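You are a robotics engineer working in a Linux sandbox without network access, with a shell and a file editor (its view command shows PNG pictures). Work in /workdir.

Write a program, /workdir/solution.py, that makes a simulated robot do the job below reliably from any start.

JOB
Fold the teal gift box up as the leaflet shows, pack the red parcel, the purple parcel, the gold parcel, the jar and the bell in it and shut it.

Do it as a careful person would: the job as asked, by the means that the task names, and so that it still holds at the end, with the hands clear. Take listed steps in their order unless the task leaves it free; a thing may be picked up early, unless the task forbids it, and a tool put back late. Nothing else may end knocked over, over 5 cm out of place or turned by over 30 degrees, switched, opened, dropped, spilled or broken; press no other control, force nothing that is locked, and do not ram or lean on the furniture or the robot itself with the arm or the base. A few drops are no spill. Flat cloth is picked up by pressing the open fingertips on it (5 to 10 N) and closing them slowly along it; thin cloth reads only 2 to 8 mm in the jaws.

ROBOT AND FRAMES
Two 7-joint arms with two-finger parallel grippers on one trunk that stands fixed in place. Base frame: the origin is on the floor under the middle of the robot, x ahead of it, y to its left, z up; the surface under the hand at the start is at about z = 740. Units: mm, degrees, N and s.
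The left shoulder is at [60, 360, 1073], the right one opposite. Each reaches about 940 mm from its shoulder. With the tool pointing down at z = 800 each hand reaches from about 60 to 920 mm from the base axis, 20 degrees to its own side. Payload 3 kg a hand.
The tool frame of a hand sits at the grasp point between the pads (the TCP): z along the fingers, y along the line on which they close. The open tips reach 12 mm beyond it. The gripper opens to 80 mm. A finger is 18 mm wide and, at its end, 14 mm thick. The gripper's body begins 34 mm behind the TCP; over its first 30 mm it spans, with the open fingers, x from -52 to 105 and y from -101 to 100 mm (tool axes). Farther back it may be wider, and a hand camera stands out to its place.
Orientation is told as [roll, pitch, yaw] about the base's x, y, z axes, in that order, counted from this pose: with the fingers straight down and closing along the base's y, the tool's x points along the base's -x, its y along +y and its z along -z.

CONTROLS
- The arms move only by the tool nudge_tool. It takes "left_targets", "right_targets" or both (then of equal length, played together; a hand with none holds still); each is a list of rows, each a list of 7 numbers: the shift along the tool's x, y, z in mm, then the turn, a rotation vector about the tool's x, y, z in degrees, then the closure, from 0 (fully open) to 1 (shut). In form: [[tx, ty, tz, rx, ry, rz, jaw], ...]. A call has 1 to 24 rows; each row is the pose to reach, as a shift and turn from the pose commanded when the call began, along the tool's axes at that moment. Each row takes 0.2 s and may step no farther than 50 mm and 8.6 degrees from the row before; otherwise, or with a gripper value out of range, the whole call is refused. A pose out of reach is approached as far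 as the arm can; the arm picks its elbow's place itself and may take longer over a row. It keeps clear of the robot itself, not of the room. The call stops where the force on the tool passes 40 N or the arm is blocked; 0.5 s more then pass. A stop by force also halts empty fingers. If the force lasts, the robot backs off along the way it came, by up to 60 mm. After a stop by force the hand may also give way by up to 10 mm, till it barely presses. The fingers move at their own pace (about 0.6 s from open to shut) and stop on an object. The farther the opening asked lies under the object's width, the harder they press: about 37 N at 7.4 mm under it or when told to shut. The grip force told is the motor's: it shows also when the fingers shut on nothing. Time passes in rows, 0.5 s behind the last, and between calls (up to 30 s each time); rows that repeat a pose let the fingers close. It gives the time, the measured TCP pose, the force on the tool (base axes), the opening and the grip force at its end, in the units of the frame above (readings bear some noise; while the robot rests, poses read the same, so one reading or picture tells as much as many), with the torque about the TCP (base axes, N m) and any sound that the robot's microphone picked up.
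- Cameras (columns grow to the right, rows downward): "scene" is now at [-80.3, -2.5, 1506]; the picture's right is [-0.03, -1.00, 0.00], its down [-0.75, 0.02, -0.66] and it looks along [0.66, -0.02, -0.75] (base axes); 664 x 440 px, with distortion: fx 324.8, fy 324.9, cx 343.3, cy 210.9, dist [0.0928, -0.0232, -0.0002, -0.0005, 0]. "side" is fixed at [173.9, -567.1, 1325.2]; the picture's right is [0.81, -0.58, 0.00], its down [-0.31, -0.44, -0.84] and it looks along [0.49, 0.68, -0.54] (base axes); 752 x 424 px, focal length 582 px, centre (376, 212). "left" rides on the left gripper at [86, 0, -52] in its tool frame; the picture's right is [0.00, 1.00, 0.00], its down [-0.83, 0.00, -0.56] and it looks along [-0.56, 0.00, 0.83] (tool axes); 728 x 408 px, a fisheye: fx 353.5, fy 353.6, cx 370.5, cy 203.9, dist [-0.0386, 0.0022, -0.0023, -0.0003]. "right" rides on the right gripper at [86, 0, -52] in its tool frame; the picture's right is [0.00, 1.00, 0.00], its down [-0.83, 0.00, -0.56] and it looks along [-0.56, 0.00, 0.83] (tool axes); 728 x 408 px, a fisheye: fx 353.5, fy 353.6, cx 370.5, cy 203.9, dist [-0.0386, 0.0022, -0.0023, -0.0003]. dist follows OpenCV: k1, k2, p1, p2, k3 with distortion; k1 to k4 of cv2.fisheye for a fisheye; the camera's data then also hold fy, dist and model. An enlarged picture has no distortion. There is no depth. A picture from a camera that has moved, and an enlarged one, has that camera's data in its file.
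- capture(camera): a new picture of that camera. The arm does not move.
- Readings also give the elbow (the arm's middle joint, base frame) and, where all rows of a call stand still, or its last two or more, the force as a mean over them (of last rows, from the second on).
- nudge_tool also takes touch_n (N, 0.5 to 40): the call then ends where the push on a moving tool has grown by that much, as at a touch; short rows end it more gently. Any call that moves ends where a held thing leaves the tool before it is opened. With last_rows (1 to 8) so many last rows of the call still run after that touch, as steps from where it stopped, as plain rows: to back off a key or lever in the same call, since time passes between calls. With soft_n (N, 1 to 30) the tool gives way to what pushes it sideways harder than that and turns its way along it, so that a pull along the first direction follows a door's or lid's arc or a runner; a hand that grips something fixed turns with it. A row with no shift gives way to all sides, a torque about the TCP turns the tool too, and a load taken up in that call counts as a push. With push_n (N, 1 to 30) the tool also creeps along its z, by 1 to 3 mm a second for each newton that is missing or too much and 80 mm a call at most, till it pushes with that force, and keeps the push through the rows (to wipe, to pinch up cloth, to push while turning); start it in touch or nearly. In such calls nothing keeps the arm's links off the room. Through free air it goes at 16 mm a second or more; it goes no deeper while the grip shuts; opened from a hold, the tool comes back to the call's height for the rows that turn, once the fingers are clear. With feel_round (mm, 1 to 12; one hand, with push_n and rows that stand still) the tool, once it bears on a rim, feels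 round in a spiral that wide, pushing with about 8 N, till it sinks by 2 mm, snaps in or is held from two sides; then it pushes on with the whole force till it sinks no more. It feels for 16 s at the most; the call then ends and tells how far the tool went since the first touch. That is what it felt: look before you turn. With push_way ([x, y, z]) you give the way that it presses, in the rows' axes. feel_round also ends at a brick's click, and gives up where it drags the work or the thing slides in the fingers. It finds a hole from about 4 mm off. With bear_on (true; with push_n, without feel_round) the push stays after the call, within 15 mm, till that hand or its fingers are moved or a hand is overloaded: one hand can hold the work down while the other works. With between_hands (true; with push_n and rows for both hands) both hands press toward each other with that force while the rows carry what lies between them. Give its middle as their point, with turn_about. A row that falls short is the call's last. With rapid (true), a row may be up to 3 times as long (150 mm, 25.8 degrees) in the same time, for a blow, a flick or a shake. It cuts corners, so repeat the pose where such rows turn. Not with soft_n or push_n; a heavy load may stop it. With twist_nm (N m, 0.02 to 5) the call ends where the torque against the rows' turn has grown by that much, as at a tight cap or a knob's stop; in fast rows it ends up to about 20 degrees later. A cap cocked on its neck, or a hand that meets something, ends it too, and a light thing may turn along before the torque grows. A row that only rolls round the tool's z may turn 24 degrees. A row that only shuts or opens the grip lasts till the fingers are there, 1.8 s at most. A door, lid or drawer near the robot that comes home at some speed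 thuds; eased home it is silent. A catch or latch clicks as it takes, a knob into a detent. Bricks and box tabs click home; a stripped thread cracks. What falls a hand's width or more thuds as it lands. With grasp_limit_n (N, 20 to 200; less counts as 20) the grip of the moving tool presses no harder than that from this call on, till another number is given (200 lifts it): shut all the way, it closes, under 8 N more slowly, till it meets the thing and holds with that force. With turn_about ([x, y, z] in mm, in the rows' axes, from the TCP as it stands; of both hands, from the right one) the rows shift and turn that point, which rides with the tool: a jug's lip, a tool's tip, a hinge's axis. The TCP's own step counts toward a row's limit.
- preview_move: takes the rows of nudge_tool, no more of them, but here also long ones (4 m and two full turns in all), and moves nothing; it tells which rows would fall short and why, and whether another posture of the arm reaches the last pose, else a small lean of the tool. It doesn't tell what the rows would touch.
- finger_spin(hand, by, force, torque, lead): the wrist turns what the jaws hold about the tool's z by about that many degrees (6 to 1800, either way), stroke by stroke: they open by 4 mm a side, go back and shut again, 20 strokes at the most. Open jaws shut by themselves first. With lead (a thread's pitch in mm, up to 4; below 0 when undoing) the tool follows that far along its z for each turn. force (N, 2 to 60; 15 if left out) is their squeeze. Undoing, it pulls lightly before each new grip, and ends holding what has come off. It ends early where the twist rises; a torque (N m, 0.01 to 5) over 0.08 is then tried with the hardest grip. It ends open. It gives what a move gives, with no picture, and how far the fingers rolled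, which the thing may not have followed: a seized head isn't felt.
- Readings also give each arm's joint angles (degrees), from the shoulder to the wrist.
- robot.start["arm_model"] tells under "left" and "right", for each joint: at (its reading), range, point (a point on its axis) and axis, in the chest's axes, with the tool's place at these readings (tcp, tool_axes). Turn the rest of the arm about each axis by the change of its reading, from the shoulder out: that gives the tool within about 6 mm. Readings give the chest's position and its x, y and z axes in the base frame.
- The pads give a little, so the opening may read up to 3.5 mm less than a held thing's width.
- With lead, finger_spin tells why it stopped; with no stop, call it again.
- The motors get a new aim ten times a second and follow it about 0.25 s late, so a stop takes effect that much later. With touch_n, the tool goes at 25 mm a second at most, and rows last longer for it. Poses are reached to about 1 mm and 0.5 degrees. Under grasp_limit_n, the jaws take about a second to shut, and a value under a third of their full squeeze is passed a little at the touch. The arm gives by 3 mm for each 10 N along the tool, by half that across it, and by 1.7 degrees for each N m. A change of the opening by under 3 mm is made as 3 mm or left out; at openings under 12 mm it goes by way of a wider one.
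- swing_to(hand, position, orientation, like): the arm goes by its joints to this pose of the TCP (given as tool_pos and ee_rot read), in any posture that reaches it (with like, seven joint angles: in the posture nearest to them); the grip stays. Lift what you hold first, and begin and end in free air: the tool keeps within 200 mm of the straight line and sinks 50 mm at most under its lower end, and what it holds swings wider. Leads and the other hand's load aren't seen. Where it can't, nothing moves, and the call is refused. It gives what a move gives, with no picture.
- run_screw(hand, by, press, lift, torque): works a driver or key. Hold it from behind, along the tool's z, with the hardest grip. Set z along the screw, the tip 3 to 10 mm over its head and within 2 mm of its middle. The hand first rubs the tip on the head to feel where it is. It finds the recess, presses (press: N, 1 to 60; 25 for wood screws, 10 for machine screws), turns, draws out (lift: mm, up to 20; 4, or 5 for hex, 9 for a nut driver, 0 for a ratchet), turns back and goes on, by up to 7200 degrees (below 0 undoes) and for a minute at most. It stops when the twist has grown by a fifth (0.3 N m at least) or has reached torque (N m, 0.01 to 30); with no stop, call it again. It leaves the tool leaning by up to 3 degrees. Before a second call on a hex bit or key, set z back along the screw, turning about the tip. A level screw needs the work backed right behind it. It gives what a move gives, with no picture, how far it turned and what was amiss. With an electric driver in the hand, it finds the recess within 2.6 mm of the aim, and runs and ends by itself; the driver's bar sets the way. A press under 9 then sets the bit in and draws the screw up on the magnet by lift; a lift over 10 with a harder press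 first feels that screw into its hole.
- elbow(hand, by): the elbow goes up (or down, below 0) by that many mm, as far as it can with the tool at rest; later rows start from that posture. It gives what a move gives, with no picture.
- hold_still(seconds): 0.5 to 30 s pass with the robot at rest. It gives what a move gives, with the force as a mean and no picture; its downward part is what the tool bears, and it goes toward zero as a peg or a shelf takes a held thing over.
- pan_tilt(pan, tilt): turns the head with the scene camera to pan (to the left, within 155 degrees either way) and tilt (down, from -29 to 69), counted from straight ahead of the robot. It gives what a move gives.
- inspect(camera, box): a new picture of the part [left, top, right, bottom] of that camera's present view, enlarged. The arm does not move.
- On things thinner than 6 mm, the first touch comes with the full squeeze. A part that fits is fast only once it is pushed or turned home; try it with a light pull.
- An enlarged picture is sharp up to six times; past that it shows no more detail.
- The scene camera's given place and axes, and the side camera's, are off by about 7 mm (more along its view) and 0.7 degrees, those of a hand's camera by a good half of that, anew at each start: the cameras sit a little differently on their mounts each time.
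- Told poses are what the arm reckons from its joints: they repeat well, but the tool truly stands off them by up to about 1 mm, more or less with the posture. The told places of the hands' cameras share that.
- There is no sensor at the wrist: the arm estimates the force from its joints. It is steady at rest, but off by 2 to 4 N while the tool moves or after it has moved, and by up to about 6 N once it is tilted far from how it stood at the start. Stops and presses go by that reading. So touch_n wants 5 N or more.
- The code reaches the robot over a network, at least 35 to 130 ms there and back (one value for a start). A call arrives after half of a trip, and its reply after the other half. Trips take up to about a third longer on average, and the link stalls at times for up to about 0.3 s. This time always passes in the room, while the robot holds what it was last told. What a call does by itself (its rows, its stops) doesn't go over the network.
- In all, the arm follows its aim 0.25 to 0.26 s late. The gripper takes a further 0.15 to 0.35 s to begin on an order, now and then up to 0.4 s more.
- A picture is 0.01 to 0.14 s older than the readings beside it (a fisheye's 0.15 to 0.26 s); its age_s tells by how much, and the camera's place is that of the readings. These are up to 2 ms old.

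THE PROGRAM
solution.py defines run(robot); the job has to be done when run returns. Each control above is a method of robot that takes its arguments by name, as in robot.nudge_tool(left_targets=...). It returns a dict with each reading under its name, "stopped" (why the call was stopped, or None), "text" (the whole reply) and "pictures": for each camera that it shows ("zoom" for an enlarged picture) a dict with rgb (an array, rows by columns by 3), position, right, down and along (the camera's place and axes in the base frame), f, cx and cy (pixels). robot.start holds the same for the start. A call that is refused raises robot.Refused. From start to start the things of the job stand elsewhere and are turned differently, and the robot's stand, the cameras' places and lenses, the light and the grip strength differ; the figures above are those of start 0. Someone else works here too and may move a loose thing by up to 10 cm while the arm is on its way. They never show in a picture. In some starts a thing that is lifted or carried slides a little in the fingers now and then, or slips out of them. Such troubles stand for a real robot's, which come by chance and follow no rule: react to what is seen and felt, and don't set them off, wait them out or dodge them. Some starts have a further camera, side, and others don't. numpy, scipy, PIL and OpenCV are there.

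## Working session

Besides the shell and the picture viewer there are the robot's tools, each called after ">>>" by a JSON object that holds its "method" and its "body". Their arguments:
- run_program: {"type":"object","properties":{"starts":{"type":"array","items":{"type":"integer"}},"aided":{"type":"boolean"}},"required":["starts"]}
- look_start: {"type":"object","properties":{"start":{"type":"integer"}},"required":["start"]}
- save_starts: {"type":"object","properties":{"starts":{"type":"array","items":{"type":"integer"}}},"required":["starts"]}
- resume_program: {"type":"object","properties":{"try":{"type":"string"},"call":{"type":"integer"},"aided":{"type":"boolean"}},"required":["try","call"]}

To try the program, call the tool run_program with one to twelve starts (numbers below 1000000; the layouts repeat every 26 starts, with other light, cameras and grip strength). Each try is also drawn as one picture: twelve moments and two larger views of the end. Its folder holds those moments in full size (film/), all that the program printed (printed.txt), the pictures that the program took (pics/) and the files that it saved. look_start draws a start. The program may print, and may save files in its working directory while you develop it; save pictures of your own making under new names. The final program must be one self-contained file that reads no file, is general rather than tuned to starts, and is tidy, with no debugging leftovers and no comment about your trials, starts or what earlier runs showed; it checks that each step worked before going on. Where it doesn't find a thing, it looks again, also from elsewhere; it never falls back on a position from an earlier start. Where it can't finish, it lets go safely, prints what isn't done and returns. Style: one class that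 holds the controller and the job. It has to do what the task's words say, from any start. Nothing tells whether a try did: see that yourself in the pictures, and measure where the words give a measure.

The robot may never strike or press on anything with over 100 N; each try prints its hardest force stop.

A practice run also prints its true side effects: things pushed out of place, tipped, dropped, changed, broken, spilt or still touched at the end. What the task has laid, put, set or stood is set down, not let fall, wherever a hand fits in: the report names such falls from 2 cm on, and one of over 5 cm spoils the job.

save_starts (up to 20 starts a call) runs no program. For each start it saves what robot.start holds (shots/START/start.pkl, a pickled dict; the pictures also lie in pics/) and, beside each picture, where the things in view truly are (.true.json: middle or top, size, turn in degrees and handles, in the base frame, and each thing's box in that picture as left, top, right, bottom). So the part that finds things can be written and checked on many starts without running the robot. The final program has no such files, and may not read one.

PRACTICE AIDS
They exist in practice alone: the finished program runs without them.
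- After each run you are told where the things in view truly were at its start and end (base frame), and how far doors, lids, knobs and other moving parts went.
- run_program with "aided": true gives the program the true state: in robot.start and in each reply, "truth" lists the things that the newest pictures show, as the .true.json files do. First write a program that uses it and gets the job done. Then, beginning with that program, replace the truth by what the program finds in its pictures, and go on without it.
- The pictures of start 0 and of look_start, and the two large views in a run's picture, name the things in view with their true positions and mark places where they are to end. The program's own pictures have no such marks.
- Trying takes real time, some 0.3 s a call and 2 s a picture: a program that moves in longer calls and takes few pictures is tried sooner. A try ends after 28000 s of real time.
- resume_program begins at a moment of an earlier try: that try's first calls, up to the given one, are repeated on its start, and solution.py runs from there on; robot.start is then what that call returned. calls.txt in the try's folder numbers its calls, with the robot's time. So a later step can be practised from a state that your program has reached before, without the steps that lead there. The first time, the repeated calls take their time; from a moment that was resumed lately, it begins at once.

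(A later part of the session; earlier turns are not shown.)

```bash
cd /workdir; cat src/f_place.py src/j_pack.py src/z_run.py
```

```text
    # ------------------------------------------------------------------ placing the box

    @staticmethod
    def laid_at(zone, places):
        """Points of the box frame as they lie in the room, at each place."""
        return np.array([zone @ turn(Z, yaw).T + vec(x, y, TABLE) for x, y, yaw in places])

    def crowding(self, zone, places, margin=14):
        """How far each other thing comes within a margin of a zone of the box, at each place."""
        points = self.laid_at(zone, places)
        return {name: np.maximum(margin - self.gap(name, points).min(1), 0)
                for name in self.things if name not in [*BOX, *self.packed]}

    @staticmethod
    def stretch(hand, u, v, places):
        """How far a point of the box is from a shoulder, at each place."""
        x, y, yaw = np.transpose(places)
        return np.hypot(x + u * cos(yaw) - v * sin(yaw) - SHOULDER[hand][0],
                        y + u * sin(yaw) + v * cos(yaw) - SHOULDER[hand][1])

    def handiest(self, grips, *places, v=0):
        """Of some pairs of hand and u, the first that is in easy reach at all these places."""
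        return min(grips, key=lambda grip: beyond(self.stretch(*grip, v, places), 335, 765).max())

    def best_place(self, zone, depth, ideal, reach):
        """The place that suits a stage best; the box's own one, if that is nearly as good."""
        xs = self.edge + np.arange(depth[0], depth[1] + 1, 5)
        places = np.array([self.place] + [(x, y, -90) for x in xs for y in range(0, 440, 8)])
        cost = (8 * (beyond(places[:, 0] - self.edge, *depth) + beyond(places[:, 2], -94, -86))
                + 0.3 * np.linalg.norm(places[:, :2] - ideal, axis=1))
        for point, span in reach.items():
            cost += 8 * beyond(self.stretch(*point, places), *span)
        for name, crowding in self.crowding(zone, places).items():
            cost += 10 * np.minimum(crowding, IN_THE_WAY if name in PRESENTS else np.inf)
        best = places[cost.argmin()]
        return self.place if cost[0] < cost.min() + 45 or self.distance(best) < 14 else best

    def path_to(self, goal, hand, side):
        """Places from the box's own to a goal, bowed so as to keep clear of other things."""
        count = int(max(abs(goal[2] - self.place[2]) / 6, self.distance(goal) / 25)) + 2
        share = np.linspace(0, 1, count + 1)[1:, None]
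        zone = self.rim[1][self.rim[3]]

        def cost(path):
            cramp = np.maximum(330 - self.stretch(hand, side * SIDE_U, 0, path), 0)
            brush = sum(self.crowding(zone, path, 20).values())
            overhang = np.maximum(self.edge + 50 - path[:, 0], 0)
            detour = abs(np.diff([self.place, *path], axis=0))
            return (5 * brush + cramp + overhang).sum() + 0.1 * detour.sum()

        return min((self.place + (goal - self.place) * share + sin(180 * share) * (dx, dy, 0)
                    for dx in range(-120, 61, 30) for dy in range(-60, 91, 30)), key=cost)

    def drag(self, hand, side, goal):
        """Hold the blank by a raised side and take it to a place."""
        def pose(out, height, opening):
            return self.at(vec(side * (SIDE_U + out), 0, height), tool(90 * hand), opening)

        angle = self.hover_side(hand, side)
        check(angle > 36, f'the {SIDE[side]} lies too flat')
        middle = SIDE_HEIGHT * cos(angle) / 2 - 4
        self.go(hand, pose(middle, 55, 64))
        self.confirm()
        self.go(hand, pose(middle, 36, 64), pose(middle, 14, 64))
        self.go(hand, *[pose(middle * share, height, 0) for share, height in (
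            (0.8, 14), (0.6, 14), (0.4, 17), (0.2, 21), (0, 25), (0, 28))])
        check(1.2 < self.opening(hand) < 7, 'the side is not in the grip')
        waypoints = []
        for self.place in self.path_to(goal, hand, side):
            waypoints.append(pose(0, 31, 0))
        self.go(hand, *waypoints, pose(0, 27, 0), pose(0, 25, 0), step=25, holding=True)
        self.go(hand, pose(0, 25, 40), pose(0, 25, 40), pose(0, 100, 40))
        self.shift_box(-5 * side * (angle < 75))

    def at_front(self, hand, height, opening):
        return self.at(vec(60 * hand, FRONT_V + 3.4, height), tool(90 + 90 * hand, -8), opening)

    def take_tray(self, hand, height):
        """Grip the tray by its locked front wall, with the fingertips at a height."""
        opening = 21 if self.packed else 30
        self.hover({hand: self.at_front(hand, 110, opening)})
        self.go(hand, self.at_front(hand, 55, opening))
        self.confirm()
        self.go(hand, self.at_front(hand, height + 2, opening), *[self.at_front(hand, height, 0)] * 3)
        check(7 < self.opening(hand) < 12, 'the front wall is not in the grip')

    def slide(self, hand, goal):
        """Hold the tray by its front wall and take it to a place."""
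        self.take_tray(hand, 26)
        self.place = goal
        self.go(hand, self.at_front(hand, 27, 0), self.at_front(hand, 26, 0), step=16, swing=3, holding=True)
        self.go(hand, *[self.at_front(hand, height, 21) for height in (25.5, 25.5, 25.5, 85)])

    def settle(self, stage):
        """See where everything stands now, and make the box lie well for a stage."""
        movable = list(PRESENTS)
        for _ in range(9):
            self.park(*HAND)
            sides = {side: name for side, name in SIDE.items() if self.angle[name] > 36}
            self.look({name: (36, 84) for name in sides.values() if self.angle[name] < 80})
            self.search_presents()
            goal = self.best_place(**stage)
            crowding = self.crowding(stage['zone'], [goal])
            name = next((name for name in movable if crowding.get(name, 0) > IN_THE_WAY), None)
            if not sides or (goal is self.place and not name):
                return
            if name:
                movable.remove(name)
                self.set_aside(name, *self.fetch(name), stage['zone'], goal)
            elif self.clicks:
                hand, _ = self.handiest([(1, 60), (-1, -60)], self.place, goal, v=FRONT_V)
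                self.slide(hand, goal)
            else:
                grips = [(way * side, side * SIDE_U) for way in (1, -1) for side in sides]
                hand, u = self.handiest(grips, self.place, goal)
                self.drag(hand, np.sign(u), goal)
        check(False, 'the box does not stay in its place')

    # ------------------------------------------------------------------ packing

    def region(self, centre=(0, 0), radius=np.inf):
        """The part of the table where a present may be, within a radius of a point."""
        return ((GRID[..., 0] > self.edge) & (GRID[..., 1] > self.table_end + 10)
                & (self.clearance(GRID, [*BOX, *PRESENTS]) > 10)
                & (np.linalg.norm(GRID[..., :2] - centre, axis=-1) < radius))

    def search_presents(self):
        """Note where the presents that are still to be packed show in a new overview."""
        self.overview = self.take('scene')
        for name in PRESENTS:
            if name not in self.packed:
                self.see_present(name, self.overview, self.region())

    def see_present(self, name, view, region):
        """Look for a present in a part of the table; tells how far it is from its noted place."""
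        place = self.search_present(name, view, region)
        if place is None:
            return np.inf
        noted = self.things.get(name, [place])[0]
        self.note_present(name, place)
        swing = abs((place[2] - noted[2] + 90) % 180 - 90) * ('parcel' in name)
        return np.hypot(np.linalg.norm(place[:2] - noted[:2]), swing)

    def note_box(self):
        """Note the open box and what it holds among the things that stand on the table."""
        def spot(u, v, yaw=0):
            return vec(*self.at(vec(u, v, 0), DOWN, 0)[0][:2], self.place[2] + yaw)

        for name, (middle, half) in BOX.items():
            self.things[name] = spot(*middle), vec(*half), 0
        for name, middle in self.packed.items():
            self.note_present(name, spot(*middle, 90))

    def seek(self, name):
        """Make sure that a present has a noted place; if need be, scan the table with a hand."""
        for y in (-100, 100, 300):
            if name not in self.things:
                hand = 1 if y < 200 else -1
                self.go(hand, *[(self.reachable(hand, vec(self.edge + 200, y, TABLE + 300)),
                                 tool(0, 15), 80)] * 2)
                self.see_present(name, self.take(HAND[hand]), self.region())
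                self.park(hand)
        check(name in self.things, f'the {name} is not found')

    def hover_present(self, hand, name):
        """Bring a hand over a present and measure it from there."""
        self.rise(hand, 150)
        for height in (150, 150, 260, 150):
            noted = self.things[name][0][:2]
            over = self.reachable(hand, vec(*noted, TABLE + height))
            self.go(hand, *[(over, tool(self.grasp_yaws(hand, name)[0]), 80)] * 2)
            off = self.see_present(name, self.take(HAND[hand]), self.region(noted, height + 20))
            if off < 30 and height < 200:
                return
        del self.things[name]
        check(False, f'the {name} is not where it was seen')

    def grasp_yaws(self, hand, name):
        """The yaws at which a hand can take a present, the handiest first."""
        place = self.things[name][0]
        way = place[:2] - SHOULDER[hand]
        handy = np.degrees(np.arctan2(way[1], way[0])) + 10 * hand
        if 'parcel' in name:
            return [handy + (place[2] - handy + 90) % 180 - 90]
        return [handy + hand * offset for offset in (30, 50, 10, 70, -10, 90, -30, -50, -70)]

    @staticmethod
    def hand_points(position, axes, opening):
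        fingers = [(x, side * (opening / 2 + out), z) for x in (-9, 0, 9) for side in (-1, 1)
                   for out, z in ((0, TIP), (7, TIP), (14.5, TIP), (16, -6), (26, -23))]
        return np.r_[fingers, HAND_BODY] @ axes.T + position

    def plan_grasp(self, hand, name):
        """The grasp that keeps best clear of other things, and its shift from the present's middle.

        At the end of its reach the hand leans outward and takes a parcel by its nearer end.
        """
        place = self.things[name][0]
        width, height, _ = PRESENTS[name][2]

        def grasp(yaw, shift, slack):
            point = vec(*place[:2], TABLE + height) + shift * vec(cos(yaw), sin(yaw), 0)
            way = np.r_[point[:2] - SHOULDER[hand], 0]
            lean = max(np.linalg.norm(way) - VERTICAL_REACH, 0) / 2.9
            axes = turn(unit(np.cross(way, Z)), min(lean, 26)) @ tool(yaw)
            waypoint = point - TIP * axes[:, 2], axes, width + slack
            room = self.clearance(self.hand_points(*waypoint), [name]).min()
            return min(room, 8) + slack / 5 - abs(shift) / 6 - lean / 2, waypoint, shift

        shifts = (0, -15, 15, -32) if 'parcel' in name else (0,)
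        return max((grasp(yaw, shift, slack) for yaw in self.grasp_yaws(hand, name)
                    for shift in shifts for slack in (22, 16, 10)), key=lambda plan: plan[0])[1:]

    def check_hold(self, hand, name):
        check(abs(self.opening(hand) - PRESENTS[name][2][0] + 1) < 4 and self.squeeze(hand) > 2.5,
              f'the {name} is not in the grip')

    def pick(self, hand, name, grasp):
        """Close gently on a present and lift it over the height of the box's walls."""
        width, height, gentle = PRESENTS[name][2]
        noted = self.things[name][0]
        self.go(hand, raised(grasp, 70), *[raised(grasp, 52 - height)] * 2)
        check(self.see_present(name, self.take(HAND[hand]), self.region(noted[:2], 60)) < 9,
              f'the {name} has been moved')
        self.note_present(name, noted)
        check(self.lower(hand, grasp) < 6, f'a finger has met something beside the {name}')
        held = *grasp[:2], gentle
        self.go(hand, *[(*grasp[:2], width + 6)] * 2)
        self.go(hand, held, held, held)
        self.check_hold(hand, name)
        self.go(hand, raised(held, 6), raised(held, 25), raised(held, CARRY), holding=True)
        self.check_hold(hand, name)

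    def fetch(self, name):
        """Pick a present up with the hand that reaches it; tells that hand and its grip's shift."""
        self.seek(name)
        place = self.things[name][0]
        farthest = VERTICAL_REACH if place[1] > self.place[1] else 950
        hand = 1 if 310 < np.linalg.norm(place[:2] - SHOULDER[1]) < farthest else -1
        if hand < 0:
            self.park(1)
        self.hover_present(hand, name)
        grasp, shift = self.plan_grasp(hand, name)
        self.pick(hand, name, grasp)
        return hand, shift

    def set_aside(self, name, hand, shift, zone, goal):
        """Set a held present on a free spot, out of the box's way and handy for the right hand."""
        position, axes, gentle = self.aim[hand]
        width, height, _ = PRESENTS[name][2]
        yaw = self.tilt_and_yaw(hand, axes)[2]
        offset = height * Z + shift * vec(cos(yaw), sin(yaw), 0) - TIP * axes[:, 2]
        spots = GRID[::3, ::3].reshape(-1, 3)
        right, own = (beyond(np.linalg.norm(spots[:, :2] - SHOULDER[side], axis=1), 370, 750)
                      for side in (1, hand))
        free = (own == 0) & (spots[:, 0] > self.edge + 65) & (spots[:, 1] > self.table_end + 60)
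        check(free.any(), f'there is no room for the {name}')
        spots, right = spots[free], right[free]
        self.note_present(name, vec(0, 0, yaw))
        taken = np.vstack([*self.laid_at(zone, [goal]),
                           *self.laid_at(BLANK, np.linspace(self.place, goal, 4))])
        outline = np.r_[self.hand_points(offset, axes, width + 16), self.body(name, (0, 0, yaw)) - TABLE * Z]
        room = np.minimum(self.gap(name, taken + TABLE * Z - spots[:, None]).min(1),
                          self.clearance(outline + spots[:, None], [name]).min(1))
        cost = 2 * right + np.linalg.norm(spots - position, axis=1) / 5 - 10 * np.minimum(room, 28)
        spot = spots[cost.argmin()]
        self.note_present(name, vec(*spot[:2], yaw))
        held = spot + offset, axes, gentle
        self.go(hand, raised(held, CARRY), raised(held, 18), step=25, holding=True)
        self.lower(hand, held)
        loose = *self.aim[hand][:2], width + 16
        self.go(hand, loose, loose, loose, raised(loose, 90))

    def put(self, name, shift):
        """Set the held present down in the box; a parcel first pushes its neighbours along.

        Tells whether the box was in its place and the present found room.
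        """
        _, _, (width, height, gentle), (down, push, u, v) = PRESENTS[name]
        axes = tool(90 if 'parcel' in name else 180)

        def pose(u, up, opening=gentle, v=v + shift):
            return self.at(vec(u, v, height + 3 + up), axes, opening)

        while self.stretch(1, down, v, self.place) > VERTICAL_REACH + 5 and down < 0:
            down = push = u = down + 4
        if name == 'purple parcel':
            down = max(down, self.packed['red parcel'][0] + 68)
        self.go(1, pose(230, CARRY - 3, v=-10), pose(max(down, 40), CARRY - 3, v=-10), holding=True)
        if self.look() > 25:
            return False
        self.go(1, pose(down, CARRY - 3, v=-10), pose(down, CARRY - 9), holding=True)
        if self.look() > 9:
            return False
        over = self.lower(1, pose(down, 3))
        if over > 13:
            self.go(1, pose(down, CARRY - 3), holding=True)
            return False
        height += over + 3 * (over > 1)
        self.go(1, pose(down, 3), pose(push, 3), step=6, holding=True)
        self.go(1, pose(u, 3), pose(u, 0), pose(u, -0.5), step=12, holding=True)
        self.check_hold(1, name)
        free = u - 1.5 * np.sign(u) * (abs(u) > 50)
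        self.go(1, *[pose(free, up, width + 5) for up in (0, 0, 0, 20, 70)])
        for other, (other_u, other_v) in self.packed.items():
            if 'parcel' in name and other_u < down:
                self.packed[other] = min(other_u, push - 50 * (1 + ('red' in other and 'gold' in name))), other_v
        self.packed[name] = u, v
        return True

    def pack(self, name):
        """Take one present from wherever it lies to its place in the box."""
        for _ in range(3):
            hand, shift = self.fetch(name)
            if hand > 0 and self.aim[1][1][2, 2] < -cos(2):
                break
            self.set_aside(name, hand, shift, PACKING['zone'], self.place)
            if hand < 0:
                self.park(-1)
        else:
            check(False, f'the {name} stays out of reach')
        position, axes, gentle = self.aim[1]
        u, v, _ = (position - vec(*self.place[:2], 0)) @ turn(Z, self.place[2])
        if u < 255 and v > 80:
            self.go(1, (self.at(vec(255, v, 0), DOWN, 0)[0] * (1, 1, 0) + position * Z, axes, gentle), holding=True)
        if not self.put(name, shift):
            self.note_box()
            self.set_aside(name, 1, shift, PACKING['zone'], self.place)
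            check(False, f'the {name} has found no room in the box')
        self.note_box()
        inside = self.see_present(name, self.take('right'), self.region(self.things[name][0][:2], 40))
        self.go(1, self.at(vec(230, -10, 130), tool(120), 60))
        if inside > 25:
            del self.packed[name]
            check(False, f'the {name} is not seen in its place')

    def pack_presents(self):
        self.settle(PACKING)
        self.note_box()
        for name in PRESENTS:
            if name not in self.packed:
                self.pack(name)

    # ------------------------------------------------------------------ the job

    def prepare(self):
        self.calibrate()
        self.survey()

    def run(self):
        steps = [('find the blank', 4, self.prepare),
                 ('raise the left side', 3, self.lift_side, -1),
                 ('raise the right side', 3, self.lift_side, 1),
                 ('fold the right side and its ears', 4, self.fold_side, 1),
                 ('fold the left side and its ears', 4, self.fold_side, -1),
                 ('fold and lock the front wall', 4, self.fold_front),
                 ('fold the back wall, flap and wings', 4, self.fold_lid),
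                 ('pack the presents', 12, self.pack_presents),
                 ('shut the box', 6, self.shut)]
        while steps and any(self.attempt(*steps[0][2:]) for _ in range(steps[0][1])):
            steps.pop(0)
        self.attempt(self.park, *HAND)
        print('Not done: ' + '; '.join(step[0] for step in steps) if steps else 'Done.')


def run(robot):
    GiftBoxJob(robot).run()
```

```bash
cd /workdir; cat src/g_sides.py src/h_front.py
```

```text
    # ------------------------------------------------------------------ the sides

    def rock(self, hand, side):
        """Give a flat side its first bend: squeeze it from edge to base and tip the hand."""
        def pose(height, span, tip, opening=None):
            return self.at(vec(side * (SIDE_U - 10), 0, height), turn(V, -side * tip) @ tool(90 * hand),
                           opening or span, -side * U, span / 2 + PAD)

        def tip_height(reach):
            position, axes, _ = self.measured(hand)
            return position[2] + TIP * axes[2, 2] + reach * abs(axes[2, 1]) - TABLE

        self.go(hand, pose(30, 51, -2))
        self.confirm()
        self.go(hand, *[pose(height, 51, -2) for height in (12, 7, 5, 3.5, 2, 0, -2)])
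        touch = tip_height(51 / 2 + PAD)
        check(1 < touch < 6.5, 'the fingers do not rest on the blank')
        pressed = touch - 24 / np.clip(self.reading(hand, 'wrist_force')[2] / (touch + 2), 1.8, 3)
        self.go(hand, *[pose(touch + 0.3, span, -2, order)
                        for span, order in ((51, 51), (47.5, 44), (44, 44))])
        self.go(hand, pose(pressed, 44, -2), pose(pressed, 44, -2, 40.8), step=4)
        order = 40.8
        while self.squeeze(hand) < 14 and order > 35:
            order -= 3.2
            self.go(hand, pose(pressed, 44, -2, order))
        check(self.squeeze(hand) > 7, "the side's edge is not between the fingers")
        self.floor[hand] = tip_height(-self.opening(hand) / 2)
        self.go(hand, pose(pressed, self.opening(hand) + 1, 31, order), swing=2.5)
        span, held = self.opening(hand), self.squeeze(hand) > 3
        self.wait(2)
        self.go(hand, pose(touch, span, 31, order), pose(touch + 2, span + 4, 31, 54),
                pose(touch + 2, 54, 31), pose(touch + 8, 54, 0))
        self.shift_box(-8 * side)
        check(held, "the side's edge has slipped off the finger")

    def prise(self, hand, side):
        """Pinch a slightly bent side by its edge and turn it up."""
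        ahead = max(self.angle[SIDE[side]] - 17, 0)

        def pose(out, height, tip, span, opening, share=1.0, reach=0.5):
            bend = turn(V, -side * ahead * share)
            return self.at(side * SIDE_U * U + bend @ vec(side * out, 0, height),
                           bend @ turn(V, -side * tip) @ tool(90 * hand), opening, side * U, span * reach)

        low = self.floor[hand] + 2.2
        self.go(hand, pose(58, low + 30, -10, 54, 54))
        self.confirm()
        self.go(hand, pose(58, low + 10, -10, 54, 54), pose(56, low + 5, -10, 44, 28),
                *[pose(out, low + up, -10, 28, 28)
                  for out, up in ((54, 2), (51, 0.5), (47, 0), (43, 0), (40, 0))])
        self.go(hand, *[pose(40, low, -10, span, 0) for span in (26, 23, 22, 20)])
        self.go(hand, *[pose(out, low + up, tip, span, 0, 1 - up / 30) for out, up, tip, span in (
            (40, 4, -10, 16), (40, 9, -10, 13), (40, 15, -10, 10), (38, 21, -8, 8), (36, 26, -4, 6),
            (33, 30, 0, 6))], holding=True)
        check(self.opening(hand) > 1, 'the side has slipped out')
        tip = np.clip((self.opening(hand) - 2.6) * 11, 0, 40)
        self.go(hand, pose(18, 41, tip, 5, 0, 0), step=4, swing=4, holding=True)
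        self.wait(1)
        self.go(hand, pose(16, 42, tip, 0, 64, 0), pose(20, 44, tip / 2, 0, 64, 0),
                pose(22, 46, 0, 0, 64, 0))
        self.shift_box(18 * side)
        self.angle[SIDE[side]] = 58

    def hover_side(self, hand, side):
        """Bring a hand over a side; tells the side's angle."""
        name = SIDE[side]
        self.hover({hand: self.at(vec(side * 135, 0, 105), tool(90 * hand), 54)},
                   {name: (0, max(self.angle[name] + 10, 72))}, SWIVEL)
        return self.angle[name]

    def lift_side(self, side):
        """Bend a side up far enough to be held; the first one is bent where the blank lies."""
        self.settle(FOLDING)
        hand = min((side, -side), key=lambda hand: beyond(
            self.stretch(hand, side * vec(10, SIDE_U), 0, self.place), 320, 785).max())
        rocked = False
        for _ in range(6):
            angle = self.hover_side(hand, side)
            if angle > 38:
                return
            if angle > (9 if rocked else 17):
                rocked = False
                self.attempt(self.prise, hand, side)
            else:
                rocked = self.attempt(self.rock, hand, side)
        check(False, f'the {SIDE[side]} does not come up')

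    def hold_down(self, hand, u, v, opening=50, depth=7):
        """Press the blank on the table with both fingertips."""
        def pose(height):
            return self.at(vec(u, v, height), tool(90 + 90 * hand, -10), opening, hand * U, 8)

        self.go(hand, pose(100), pose(55))
        self.confirm()
        self.go(hand, *map(pose, (25, 9, 5, 3, 3 - depth / 2, 3 - depth)))
        sunk = self.measured(hand)[0][2] - self.aim[hand][0][2]
        check(3 < sunk < 14, 'the hand does not rest on the base')
        self.confirm()

    def sideways(self, side, v):
        """Tool axes for work on a side, leant where it lies close to the shoulder or far from it."""
        stretch = self.stretch(side, side * 105, v, self.place)
        return turn(U, np.interp(stretch, (240, 315, 775, 835), (-30, 0, 0, 15))) @ tool(90)

    def push_side(self, side, top, dwell):
        """Push a raised side over with the back of the shut fingers, so that it stays upright."""
        def pose(angle, out=0):
            bite = 2 + max(angle - 135, 0) / 10 - out
            length = SIDE_HEIGHT - 9 * (angle >= 90)
            across = length * cos(angle) + 1.5 * sin(angle) - bite * sin(max(angle, 90))
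            height = 1.5 + length * sin(angle) - 1.5 * cos(angle) + bite * cos(max(angle, 90))
            point = vec(side * (SIDE_U + across), -20 + 60 * axes[1, 2], height - 9 * (angle < 90))
            return self.at(point, axes, 0, -side * U, 13 if angle < 90 else 10)

        axes = self.sideways(side, -100)
        start, end = min(self.angle[SIDE[side]], 84), min(top, 136)
        self.go(side, raised(pose(start, 16), 70), pose(start, 16), pose(start, 5),
                *map(pose, np.linspace(start, end, int(end - start) // 8 + 2)))
        if top > 141:
            self.go(side, *map(pose, np.linspace(141, top, 4)))
        self.wait(dwell)
        self.go(side, *[pose(angle) for angle in (140, 120, 102) if angle < top], pose(92, 3),
                pose(90, 14), raised(pose(90, 14), 70))
        self.angle[SIDE[side]] = 90

    def fold_ear(self, side, end, top=160):
        """Sweep an ear round with one finger and squeeze it against the side with the other."""
        def pose(angle, opening, out=0, wall=87):
            outward = vec(side * sin(wall), 0, -cos(wall))
            along = end * V * cos(angle) - outward * sin(angle)
            normal = outward * cos(angle) + end * V * sin(angle)
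            length = 43 if angle < 90 else 34 + max(angle - 120, 0) / 8
            u, v, _ = (vec(side * (SIDE_U + 32 * cos(wall) + 10 * (angle < 90)), end * (EAR_V + 9), 0)
                       + length * along + (1.5 + out) * normal)
            return self.at(vec(u, v, 24), self.sideways(side, end * 123), opening, -side * U, opening / 2)

        self.go(side, raised(pose(-60, 56, 9), 70), pose(-60, 56, 9),
                *[pose(angle, 56) for angle in (-48, -36, -24, -12, 0, 12, 25, 40, 55, 70, 85, 100, 115)])
        self.go(side, pose(125, 42, wall=88), pose(135, 42, wall=88), pose(145, 28, wall=89),
                pose(top - 5, 28, wall=90), pose(top, 3.2 - 38 * sin(top) / cos(top), wall=90))
        self.wait(1.5)
        self.go(side, pose(145, 40, wall=88), pose(130, 56), pose(115, 56), pose(100, 56, 2),
                pose(91, 56, 8), raised(pose(91, 56, 8), 60))
        self.angle[f'{HAND[side]} {END[end]} ear'] = 89

    def fold_side(self, side):
        """Stand one side up and turn its ears in, while the other hand holds the blank down."""
        wall = SIDE[side]
        ears = {end: f'{HAND[side]} {END[end]} ear' for end in (-side, side)}

        def hover():
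            creases = {wall: (25, 100)}
            if self.angle[wall] > 70:
                creases.update(dict.fromkeys(ears.values(), (-60, 100)))
            self.hover({side: self.at(vec(side * 175, 10, 120), tool(90), 0),
                        -side: self.at(vec(-side * 75, 10, 110), tool(90 - 90 * side, -10), 50)},
                       creases, SWIVEL)

        if self.angle[wall] < 38:
            self.lift_side(side)
        self.settle(FOLDING)
        hover()
        check(self.angle[wall] > 36, f'the {wall} lies too flat')
        self.hold_down(-side, -side * 62, 16)
        if self.angle[wall] < 86 and all(self.angle[ear] < 45 for ear in ears.values()):
            self.push_side(side, 158, 8)
        for end, ear in ears.items():
            if self.angle[ear] < 83:
                self.fold_ear(side, end)
        self.push_side(side, 102, 0.5)
        self.rise(-side, 110)
        hover()
        check(self.angle[wall] > 82 and all(self.angle[ear] > 82 for ear in ears.values()),
              f'the {wall} or one of its ears has sprung back')

    # ------------------------------------------------------------------ the front wall

    def raise_front(self):
        """Hook a pad's upper ledge under the strip that overhangs the table and swing it up."""
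        axes = turn(U, 22) @ tool(180, -14)

        def ledge(v, height, up=18):
            return self.at(vec(30, v, height), axes, 80, -V, 40, up)

        def pose(angle, out=0):
            length, up = (87, 18) if angle < 68 else (70, 0)
            return ledge(FRONT_V - length * cos(angle) - (1.5 + out) * sin(angle),
                         1.5 + length * sin(angle) - (1.5 + out) * cos(angle), up)

        self.go(1, ledge(-186, 110), ledge(-186, 20), ledge(-186, -4), ledge(-174, -4), ledge(-162, -4))
        self.go(1, *[pose(angle) for angle in (3, 8, 15, 23, 31, 39, 48, 57, 66, 75, 84, 92, 96, 96)])
        self.go(1, pose(84), pose(70), pose(58), pose(48), pose(45, 8), raised(pose(45, 8), 10),
                ledge(-170, 90), ledge(-185, 125))
        self.angle['front wall'] = 44

    def roll_front(self):
        """Push the front wall up against the ears and the rest of the strip over them."""
        def way(angle):
            return vec(0, -cos(angle), sin(angle))

        def pose(wall, curl, length, tip, back, out=0):
            top = min(90, max(curl / 2, curl - 12))
            point = (vec(30, FRONT_V, 1.5) + 45 * way(wall) + 7 * way(wall + top)
                     + length * way(wall + curl) + (1.5 + out) * way(wall + curl - 90))
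            return self.at(point, turn(U, tip) @ tool(180, -14), 37, V, 37 / 2 + back)

        def curled(curl):
            length, tip = (np.interp(curl, (46, 70, 80, 100, 112, 124, 135), values) for values in (
                (35, 36, 27, 27, 28, 31, 36), (5, 12, 16, 16, 12, 6, 0)))
            return pose(90, curl, length, tip, 10 * (curl < 75), -3)

        start = self.angle['front wall'] + 1
        bent = np.clip(self.angle['wall top'] + self.angle['inner wall'], 0, 92)
        self.go(1, raised(pose(start, bent, 34, 5, 10, 28), 55), pose(start, bent, 34, 5, 10, 28),
                pose(start, bent, 34, 5, 10, 5),
                *[pose(wall, bent + 8, 34, 5, 10) for wall in np.linspace(min(start + 10, 90), 90, 5)])
        self.go(1, *[curled(curl) for curl in (22, 34, 46, 58, 70, 80, 90, 100) if curl > bent + 7])
        self.angle.update({'front wall': 50, 'wall top': 55, 'inner wall': 5})
        curl = 106
        for _ in range(14):
            self.go(1, curled(curl), step=8)
            force = self.reading(1, 'wrist_force')[2]
            if force > 12:
                self.go(1, *[curled(94)] * 4)
            elif curl == 135:
                self.angle.update({'front wall': 89, 'wall top': 90, 'inner wall': 50})
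                return
            curl = min(curl + 6 * (force < 24), 135)
        check(False, 'the strip is jammed on an ear')

    def lock_front(self):
        """Squeeze the inner wall against the front wall and press its tabs into their slots."""
        def pose(span, height, opening, tip=0):
            return self.at(vec(30, FRONT_V - 1.5 + span / 2, height), turn(U, tip) @ tool(180), opening)

        self.go(1, pose(37, 21, 37), pose(33, 17, 30), pose(30, 13, 30), pose(30, 10, 30))
        self.go(1, pose(27, 11, 23), pose(24, 11, 23), pose(23, 11, 23))
        self.go(1, pose(20, 12, 0), pose(17, 12, 0), pose(15, 12, 0), pose(13, 12, 0))
        for cycles in (10, 4, 4):
            for tip in (12, -12) * cycles:
                if self.opening(1) < 9.7:
                    break
                self.go(1, pose(self.opening(1), 14, 0, tip), swing=6)
            self.go(1, pose(10, 12, 6.5), pose(10, 12, 6.5), swing=6)
            for height in (2, -1):
                if self.clicks < 2:
                    self.go(1, pose(10, height, 6.5), step=2)
            if self.clicks >= 2:
                break
            self.go(1, pose(10, 12, 6.5), pose(10, 14, 0, 12), pose(10, 14, 0, -12), swing=6)
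        self.go(1, pose(10, 11, 6.5), pose(10, 12, 30), pose(10, 12, 30), pose(10, 90, 30))
        self.angle.update({'front wall': 89.5, 'wall top': 84, 'inner wall': 96})
        check(self.clicks, 'the tabs have not clicked')

    def fold_front(self):
        """Roll the front strip over the ears, while the left hand holds the back of the base."""
        creases = {'front wall': (0, 92)}
        if self.angle['wall top']:
            creases.update({'wall top': (0, 100), 'inner wall': (0, 100)})
        self.settle(FOLDING)
        self.hover({1: self.at(vec(90, -150, 130), tool(180, -14), 80),
                    -1: self.at(vec(-80, 60, 110), tool(0, -10), 80)}, creases, SWIVEL)
        self.hold_down(-1, -55, 82, 80, 8)
        if self.angle['front wall'] < 30:
            self.raise_front()
            self.look({'front wall': (0, 60)})
            check(self.angle['front wall'] > 30, 'the front wall has not come up')
        self.roll_front()
        self.rise(-1, 100)
        self.go(-1, self.at(vec(-220, 60, 130), tool(0), 80))
        self.lock_front()
```

```bash
cd /workdir; cat src/i_lid.py src/k_shut.py
```

```text
    # ------------------------------------------------------------------ the lid

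    @staticmethod
    def lid_frame(wall, slope=None):
        """The lid's hinge, the way along the lid and its inner normal, for a back wall's angle."""
        slope = wall if slope is None else slope
        along = vec(0, cos(slope), sin(slope))
        return (vec(0, BACK_V, 1.5) + (LID_V - BACK_V) * vec(0, cos(wall), sin(wall)), along,
                np.cross(U, along))

    def pinch(self, crease, flat, normal, aside, lean, angle, opening, out):
        """The hand astride a panel that is folded by an angle, leant along the panel's crease."""
        way = flat * cos(angle) + normal * sin(angle)
        z, x = -way * cos(lean) - aside * sin(lean), way * sin(lean) - aside * cos(lean)
        return self.at(crease + out * way, np.c_[x, np.cross(z, x), z], opening)

    def at_flap(self, wall, angle, opening, out=19):
        hinge, along, normal = self.lid_frame(wall)
        return self.pinch(hinge + (FLAP_V - LID_V) * along - 80 * U, along, normal, -U, 55,
                          angle, opening, out)

    def at_wing(self, side, wall, angle, opening, out=17):
        hinge, along, normal = self.lid_frame(wall)
        return self.pinch(hinge + 93 * along + side * WING_U * U, side * U, normal, along, 22,
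                          angle, opening, out)

    def tipped(self, waypoint, angle):
        """A waypoint carried along as the tray is tipped, lifted a little and drawn into reach."""
        pivot, box, _ = self.at(vec(0, FRONT_V - 1.5, 0), np.eye(3), 0, up=TIP)
        tip = box @ turn(U, angle) @ box.T
        shift = vec(min(500 - self.place[0], 0) * angle / 42, 0, 1.5 * min(angle, 14))
        return pivot + tip @ (waypoint[0] - pivot) + shift, tip @ waypoint[1], waypoint[2]

    def raise_back(self):
        """Tip the tray so that the flap can be pinched, and lift the lid by it as the tray sinks."""
        wall, flap = self.angle['back wall'], self.angle['flap']
        tips = np.linspace(0, max(42 - wall, 0), 11)
        try:
            self.go(1, *[self.tipped(self.at_front(1, 12, 0), tip) for tip in tips], holding=True)
            self.go(-1, *[self.tipped(self.at_flap(wall, flap, opening, out), tips[-1]) for opening, out
                          in ((80, 75), (80, 19), (0, 19), (0, 19), (0, 19))])
            check(1.2 < self.opening(-1) < 6, 'the flap is not in the grip')
        except RuntimeError:
            self.back_off(-1)
            if self.opening(1) > 7:
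                self.go(1, self.at_front(1, 14, 0), self.at_front(1, 11, 0), step=10, swing=4)
            raise
        self.move({1: [self.tipped(self.at_front(1, 12 - (tip == 0), 0), tip) for tip in tips[::-1]],
                   -1: [self.tipped(self.at_flap(angle, flap, 0), tip)
                        for angle, tip in zip(np.linspace(wall, 62, 11), tips[::-1])]})
        self.angle['back wall'] = 40
        self.sweep(-1, lambda angle: self.at_flap(angle, flap, 0), 62, 94, 3)
        self.sweep(-1, lambda angle: self.at_flap(angle, flap, 0), 94, 59)

    def sweep(self, hand, pose, start, end, dwell=0):
        """Carry a pinched panel through an arc, and let the crease set there."""
        angles = np.linspace(start, end, int(abs(end - start) / 7.3) + 2)
        self.go(hand, *[pose(angle) for angle in angles[1:]], holding=True)
        check(self.opening(hand) > 1, 'the card has slipped out')
        if dwell:
            self.wait(dwell)

    def fold_wing(self, side, rest):
        """Pinch a wing, fold it over and bring it back to where it stays."""
        def pose(angle, opening=0, out=17):
            return self.at_wing(side, 49, angle, opening, out)

        start = self.angle[f'{HAND[side]} wing']
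        self.go(side, raised(pose(start, 70, 80), 55), raised(pose(start, 70, 48), 18),
                raised(pose(start, 70), 6), pose(start, 70), *[pose(start)] * 3)
        check(1.2 < self.opening(side) < 6, 'the wing is not in the grip')
        self.angle[f'{HAND[side]} wing'] = 52
        self.sweep(side, pose, start, 94, 3)
        self.sweep(side, pose, 94, rest)

    def fold_lid(self):
        """Bend the back wall up and fold the flap and both wings; one hand always holds the lid."""
        folds = dict.fromkeys(('flap', 'left wing', 'right wing'), (0, 76))
        self.settle(LIDDING)
        if self.angle['back wall']:
            self.hover({1: self.at_front(1, 110, 30)}, {'back wall': (0, 60), **folds})
        self.go(-1, self.at(vec(-250, min(150, 650 - self.place[0]), 240), tool(150), 80))
        self.set_elbow(-1)
        self.take_tray(1, 12)
        self.raise_back()
        flap, self.angle['flap'] = self.angle['flap'], 60
        self.sweep(-1, lambda angle: self.at_flap(59, angle, 0), flap, 108, 3)
        self.sweep(-1, lambda angle: self.at_flap(59, angle, 0), 108, 62)
        self.sweep(-1, lambda wall: self.at_flap(wall, 62, 0), 59, 49)
        self.go(1, *[self.at_front(1, height, 40) for height in (11, 11, 85)],
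                self.at(vec(220, 0, 170), tool(150, -20), 70))
        self.set_elbow(1)
        self.fold_wing(1, 53)
        self.go(-1, self.at_flap(49, 62, 30), self.at_flap(49, 62, 30), self.at_flap(49, 62, 30, 60),
                self.at(vec(-230, 150, 250), tool(60), 70))
        self.set_elbow(-1)
        self.fold_wing(-1, 78)
        self.go(-1, *[self.at_wing(-1, 49, 78, 50, out) for out in (17, 17, 60)],
                self.at(vec(-250, 100, 270), tool(20), 70))
        self.go(1, *[self.at_wing(1, 45, 53, opening, out)
                     for opening, out in ((0, 17), (30, 17), (30, 17), (30, 70))])
        self.hover({1: self.at(vec(150, -40, 170), tool(140), 60)}, {'back wall': (20, 60), **folds})
        check(min(self.angle[name] for name in folds) > 35, 'the flap or a wing has not stayed folded')

    # ------------------------------------------------------------------ shutting

    def at_corner(self, side, slope, wing, out=0, lift=0):
        """A wing's free edge on the outer pad, with the other fingertip on the lid."""
        pitch = min(25, 170 - slope)
        hinge, along, normal = self.lid_frame(np.interp(slope, (128, 150), (84, 90)), slope)
        deep = WING_WIDTH * sin(wing) - 1.5 * cos(wing)
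        ledge = 9 * cos(pitch) + 9 * sin(pitch) - 3
        roll = np.degrees(np.arctan2(ledge, 80) + np.arcsin((deep + 1.5) / np.hypot(ledge, 80)))
        edge = WING_U + WING_WIDTH * cos(wing) + 1.5 * sin(wing) + out
        return self.at(hinge + 98 * along + side * edge * U + (deep - lift) * normal,
                       turn(along, -side * roll) @ turn(U, slope - 180 + pitch) @ tool(90),
                       80, side * U, 40, 9)

    def tip_lid(self):
        """Push the lid over with the left hand; the right is a stop in front of the tray."""
        def stop(out, height=30):
            return self.at(vec(-50, FRONT_V - 1.5 - out, height), turn(U, 22) @ tool(90), 80, V, 8.5)

        def push(slope, out=0):
            hinge, along, normal = self.lid_frame(min(slope, 84), slope)
            point = hinge + np.interp(slope, (40, 75, 100), (146, 134, 127)) * along - 1.5 * normal
            return self.at(point + vec(-75, out, 0), turn(U, (70 - slope) / 3.5) @ tool(90), 0, -V, 9)

        start = min(self.angle['back wall'] + self.angle['lid'], 120)
        gap = 12 + self.angle['lid'] / 2
        self.go(1, stop(25, 100), stop(15))
        self.go(-1, raised(push(start, gap), 75), push(start, gap))
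        self.confirm()
        self.move({1: [stop(1)], -1: [push(start, 4)]}, step=8)
        self.angle.update({'back wall': 70, 'lid': 30})
        self.go(-1, *map(push, np.linspace(start, 126, int((126 - start) / 6) + 2)))
        self.go(1, stop(12), stop(35, 45), self.at(vec(230, -110, 100), tool(100), 80),
                *[self.at(vec(240, 40, 160), tool(90), 80)] * 2)
        away = raised(push(125, 10), 10), raised(push(125, 15), 50)
        self.angle.update({'back wall': 84, 'lid': 43})
        self.look({'lid': (25, 75)})
        check(self.angle['lid'] > 34, 'the lid has not come over')
        self.go(1, *[self.at_corner(1, 126, 52, out, lift) for out, lift in CORNER_APPROACH])
        self.go(-1, *away, self.at(vec(-200, 70, 220), tool(60), 80))
        self.set_elbow(-1)
        self.go(-1, *[self.at_corner(-1, 126, 52, out, lift) for out, lift in CORNER_APPROACH])

    def enter_wings(self):
        """Press both wings in and lower the lid till they stand between the sides."""
        def both(*poses):
            self.move({side: [self.at_corner(side, *pose) for pose in poses] for side in HAND})

        both((126, 52, 0), (126, 58, -1), (126, 66, -1.5), (126, 74, -2), (126, 82, -2), (127, 89, -3))
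        both(*[(slope, 89, -3) for slope in range(130, 149, 3)], (148, 89, 4), (148, 89, 13),
             (150, 89, 24), (154, 89, 24), (157, 89, 24))
        self.go(1, self.at_corner(1, 156, 89, 24, 10), *[self.at_corner(1, 156, 89, 50, 60)] * 2)
        self.angle.update({'lid': 66, 'left wing': 87, 'right wing': 87})

    def tuck_flap(self):
        """Bend the flap in behind the front wall and press the lid home."""
        def stop(out, height=42):
            lean = np.interp(self.stretch(-1, 15, 85, self.place), (630, 680), (-37, -28))
            return self.at(vec(15, BACK_V + 1.5 + out, height), turn(U, lean) @ tool(-90), 80, -V, 8.5)

        def tuck(slope, flap, bite=0, lift=0, roll=11):
            hinge, along, _ = self.lid_frame(90, slope)
            point = hinge + (FLAP_V - LID_V) * along + vec(
                25, 26 * cos(flap) + 1.5 * sin(flap) + bite, 26 * sin(flap) - 1.5 * cos(flap) + lift)
            return self.at(point, turn(U, roll) @ tool(180, -6), 50, -V, 25)

        def home(roll, height):
            return self.at(vec(25, FRONT_V, height), turn(U, roll) @ tool(180, -6), 80, -V, 40)

        def aside(waypoint):
            return (waypoint[0] - 110 * turn(Z, self.place[2]) @ U, *waypoint[1:])

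        def pressed(*poses):
            self.move({-1: [stop(-0.6 * pose[2]) for pose in poses], 1: [tuck(*pose) for pose in poses]})

        leave = self.at_corner(-1, 156, 89, 24, 10), self.at_corner(-1, 156, 89, 60, 60)
        self.look({'lid': (55, 75)})
        self.go(1, self.at(vec(150, -40, 180), tool(150), 50))
        self.set_elbow(1)
        self.go(1, *[
            tuck(157, 217, bite, lift, 6) for bite, lift in ((-8, 70), (-8, 25), (-7, 6), (-6, 0))])
        self.go(-1, *leave, self.at(vec(-190, 130, 140), tool(0, -10), 80))
        self.set_elbow(-1, SWIVEL)
        self.go(-1, aside(stop(15, 70)), stop(12, 50), stop(1))
        pressed((157, 217, 0, 0, 7), (157, 226, 1, 0, 8), (157, 235, 2, 0, 9), (157, 245, 3, 0, 10),
                (157.5, 255, 4), (158, 262, 5), (159, 268, 5))
        pressed((162, 268, 5), (164, 268, 5), (166, 268, 4.5), (167.5, 268, 4))
        self.move({-1: [stop(-2)] * 3, 1: [(*tuck(167.5, 268, 4)[:2], 80)] * 3})
        self.go(-1, stop(8), aside(stop(12, 80)), self.at(vec(-220, 60, 150), tool(-10), 80))
        self.go(1, *[home(9 - 4 * step, 51 + step) for step in range(5)])
        self.wait(3)
        self.go(1, home(-7, 60), home(-5, 70), home(0, 110), self.at(vec(170, -110, 130), tool(140), 80))
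        self.angle.update({'back wall': 88, 'lid': 92, 'flap': 88})

    def lid_is_shut(self):
        """Measure the lid, starting from each of the ways in which it may stand."""
        self.station({1: self.at(vec(150, -130, 140), tool(130), 80),
                      -1: self.at(vec(-190, 100, 280), tool(60), 80)})
        place, views, fits = self.place, self.views(), []
        for wall, lid, flap, wing in LID_STANCES:
            self.place = place
            self.angle = {**self.angle, 'back wall': wall, 'lid': lid, 'flap': flap,
                          'left wing': wing, 'right wing': wing}
            self.match_box(views, {'lid': (lid - 20, lid + 20), 'back wall': (wall - 8, wall + 8)})
            fits.append((sum(self.support.values()), self.place, self.angle))
        _, self.place, self.angle = max(fits, key=lambda fit: fit[0])
        self.confirm()
        return self.angle['back wall'] + self.angle['lid'] > 174

    def shut(self):
        if self.angle['back wall'] + self.angle['lid'] < 108:
            self.settle(SHUTTING)
        if not self.lid_is_shut():
            self.tip_lid()
            self.enter_wings()
            self.tuck_flap()
            check(self.lid_is_shut(), 'the lid stands open')
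```

```bash
cd /workdir; ./q 150 '!!|STOP|Error|shut\?' | head -120; cat /tmp/d.py
```

```text
22:39:03
== 077_start1
 #95 rock:873 STOP stopped in row 7 (right hand): the force on the tool passed its limit at 40 N (the readings are from after the stop); the commanded
!! rock: stopped in row 7 (right hand): the force on the tool passed its limit at 40 N (the readings are from after the stop); the commanded pose is n
 #251 lock_front:1082 STOP stopped in row 3 (right hand): the held thing left the tool; the commanded pose is now the measured one
 #274 lower:560 STOP stopped in row 5 (right hand): the force on the tool changed by as much as was asked; the commanded pose now lies on the row's li
 #275 lower:560 STOP stopped in row 4 (right hand): the force on the tool changed by as much as was asked; the commanded pose now lies on the row's li
!! pack_presents: the purple parcel is not in the grip
!! pack_presents: the purple parcel is not in the grip
!! pack_presents: the purple parcel is not in the grip
!! pack_presents: the purple parcel is not in the grip
!! pack_presents: the purple parcel is not in the grip
!! pack_presents: the purple parcel is not in the grip
!! pack_presents: the purple parcel is not in the grip
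!! pack_presents: the purple parcel is not in the grip
!! pack_presents: the purple parcel is not in the grip
!! pack_presents: the purple parcel is not in the grip
!! pack_presents: the purple parcel is not in the grip
!! pack_presents: the purple parcel is not in the grip
!! Not done: pack the presents; shut the box
== 077_start13
 #75 drag:798 STOP short by 4.0 mm and 3.0 degrees)
!! lift_side: a pose is out of reach
 #76 back_off:615 STOP short by 15.0 mm and 0.0 degrees)
 #77 park:602 STOP short by 40.0 mm and 0.0 degrees)
!! lift_side: a pose is out of reach
 #78 back_off:615 STOP short by 19.0 mm and 0.0 degrees)
 #79 park:602 STOP short by 40.0 mm and 0.0 degrees)
!! lift_side: a pose is out of reach
 #80 back_off:615 STOP short by 19.0 mm and 0.0 degrees)
 #81 park:602 STOP short by 40.0 mm and 0.0 degrees)
!! park: a pose is out of reach
 #82 back_off:615 STOP short by 19.0 mm and 0.0 degrees)
!! Not done: raise the right side; fold the right side and its ears; fold the left side and its ears; fold and lock the front wall; fold the back wall
== 077_start17
!! rock: the side's edge has slipped off the finger
 #233 lock_front:1081 STOP stopped in row 5 (right hand): the held thing left the tool; the commanded pose is now the measured one
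!! pack_presents: the gold parcel has been moved
 #436 shut? False BW39/39 LID0/0 FL/59
 #481 shut? True BW88/87 LID92/94 FL/86
!! Done.
== 077_start19
 #482 shut? False BW38/39 LID2/0 FL/59
 #528 shut? True BW88/87 LID92/94 FL/86
!! Done.
== 077_start21
 #216 lock_front:1081 STOP stopped in row 5 (right hand): the held thing left the tool; the commanded pose is now the measured one
 #319 pick:1332 STOP stopped in row 3 (right hand): the held thing left the tool; the commanded pose is now the measured one
!! pack_presents: the red parcel is not in the grip
!! pack_presents: the red parcel is not in the grip
!! pack_presents: the red parcel is not in the grip
!! pack_presents: the red parcel is not in the grip
!! pack_presents: the red parcel is not in the grip
!! pack_presents: the red parcel is not in the grip
!! pack_presents: the red parcel is not in the grip
!! pack_presents: the red parcel is not in the grip
!! pack_presents: the red parcel is not in the grip
!! pack_presents: the red parcel is not in the grip
!! pack_presents: the red parcel is not in the grip
!! pack_presents: the red parcel is not in the grip
!! Not done: pack the presents; shut the box
== 077_start28
 #78 rock:873 STOP stopped in row 3 (right hand): the force on the tool passed its limit at 40 N (the readings are from after the stop); the commanded
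!! rock: stopped in row 3 (right hand): the force on the tool passed its limit at 40 N (the readings are from after the stop); the commanded pose is n
 #229 lock_front:1081 STOP stopped in row 5 (right hand): the held thing left the tool; the commanded pose is now the measured one
 #427 shut? False BW37/40 LID5/0 FL/59
 #468 shut? True BW88/87 LID94/95 FL/85
!! Done.
== 077_start35
!! prepare: the views of the box disagree
!! prepare: the views of the box disagree
!! prepare: the views of the box disagree
!! prepare: the views of the box disagree
!! Not done: find the blank; raise the left side; raise the right side; fold the right side and its ears; fold the left side and its ears; fold and lo
== 077_start36
!! rock: the side's edge has slipped off the finger
 #234 lock_front:1081 STOP stopped in row 5 (right hand): the held thing left the tool; the commanded pose is now the measured one
 #447 shut? False BW39/40 LID2/0 FL/59
 #492 shut? True BW88/87 LID103/94 FL/85
!! Done.
== 077_start64
 #242 lock_front:1081 STOP stopped in row 5 (right hand): the held thing left the tool; the commanded pose is now the measured one
 #510 shut? False BW39/38 LID0/-0 FL/60
 #554 shut? True BW88/87 LID93/95 FL/85
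!! Done.
== 077_start72
 #225 lock_front:1081 STOP stopped in row 5 (right hand): the held thing left the tool; the commanded pose is now the measured one
 #226 lock_front:1081 STOP stopped in row 1 (right hand): the held thing left the tool; the commanded pose is now the measured one
 #395 pick:1332 STOP stopped in row 3 (right hand): the held thing left the tool; the commanded pose is now the measured one
!! pack_presents: the gold parcel is not in the grip
!! pack_presents: the gold parcel is not in the grip
!! pack_presents: the gold parcel is not in the grip
!! pack_presents: the gold parcel is not in the grip
!! pack_presents: the gold parcel is not in the grip
!! pack_presents: the gold parcel is not in the grip
!! pack_presents: the gold parcel has been moved
 #480 pick:1334 STOP stopped in row 3 (right hand): the held thing left the tool; the commanded pose is now the measured one
!! pack_presents: stopped in row 3 (right hand): the held thing left the tool; the commanded pose is now the measured one
 #493 pick:1334 STOP stopped in row 3 (right hand): the held thing left the tool; the commanded pose is now the measured one
!! pack_presents: stopped in row 3 (right hand): the held thing left the tool; the commanded pose is now the measured one
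 #506 pick:1334 STOP stopped in row 3 (right hand): the held thing left the tool; the commanded pose is now the measured one
!! pack_presents: stopped in row 3 (right hand): the held thing left the tool; the commanded pose is now the measured one
 #519 pick:1334 STOP stopped in row 3 (right hand): the held thing left the tool; the commanded pose is now the measured one
!! pack_presents: stopped in row 3 (right hand): the held thing left the tool; the commanded pose is now the measured one
 #532 pick:1334 STOP stopped in row 3 (right hand): the held thing left the tool; the commanded pose is now the measured one
!! pack_presents: stopped in row 3 (right hand): the held thing left the tool; the commanded pose is now the measured one
!! Not done: pack the presents; shut the box
import sys; sys.path.insert(0,'/workdir/tools')
from rp import *
import time
def one(run):
    P=pics(run); ns=sorted(P); j=GiftBoxJob(R0); out=[]
    f=open(folder(run)+'/trace.pkl','rb'); r=pickle.load(f)[4]
    while not [t for t in r['truth'] if t['name']=='teal gift box']: r=pickle.load(f)[4]
    t=[t for t in r['truth'] if t['name']=='teal gift box'][0]
    kinds=[os.path.basename(P[n]).split('_')[1][:-4] for n in ns]
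    k=kinds.index('right',3) if kinds[2]!='right' and kinds[3]!='right' else kinds.index('right',4)
    vs=[view(run,ns[i],P) for i in (0,1,k-2,k-1,k)]; j.overview=vs[0]; j.take=lambda *a:vs[0]; t0=time.process_time(); j.find_blank(); p=j.place
    vs=vs[1:]; j.fit(vs, [], (24, 18, 12, 8, 6, 4, 3, 3), mounts=True)
    sh=[(abs(j.offsets(v,*j.edges(v,j.frames(j.place,j.angle))[1:],3))<1.5).mean() for v in vs]
    T=vec(*t['centre'][:2],t['yaw'])
    return f"{run} {[v['camera'][0] for v in vs]} first {p-T} final {j.place-T} {np.round(sh,2).tolist()} {time.process_time()-t0:.1f}s "+' '.join(str(m) for m in j.mount.values())
from multiprocessing import Pool
with Pool(2) as p:
    for o in p.map(one,sys.argv[1:]): print(re.sub(' +',' ',o).replace("'",''))
```

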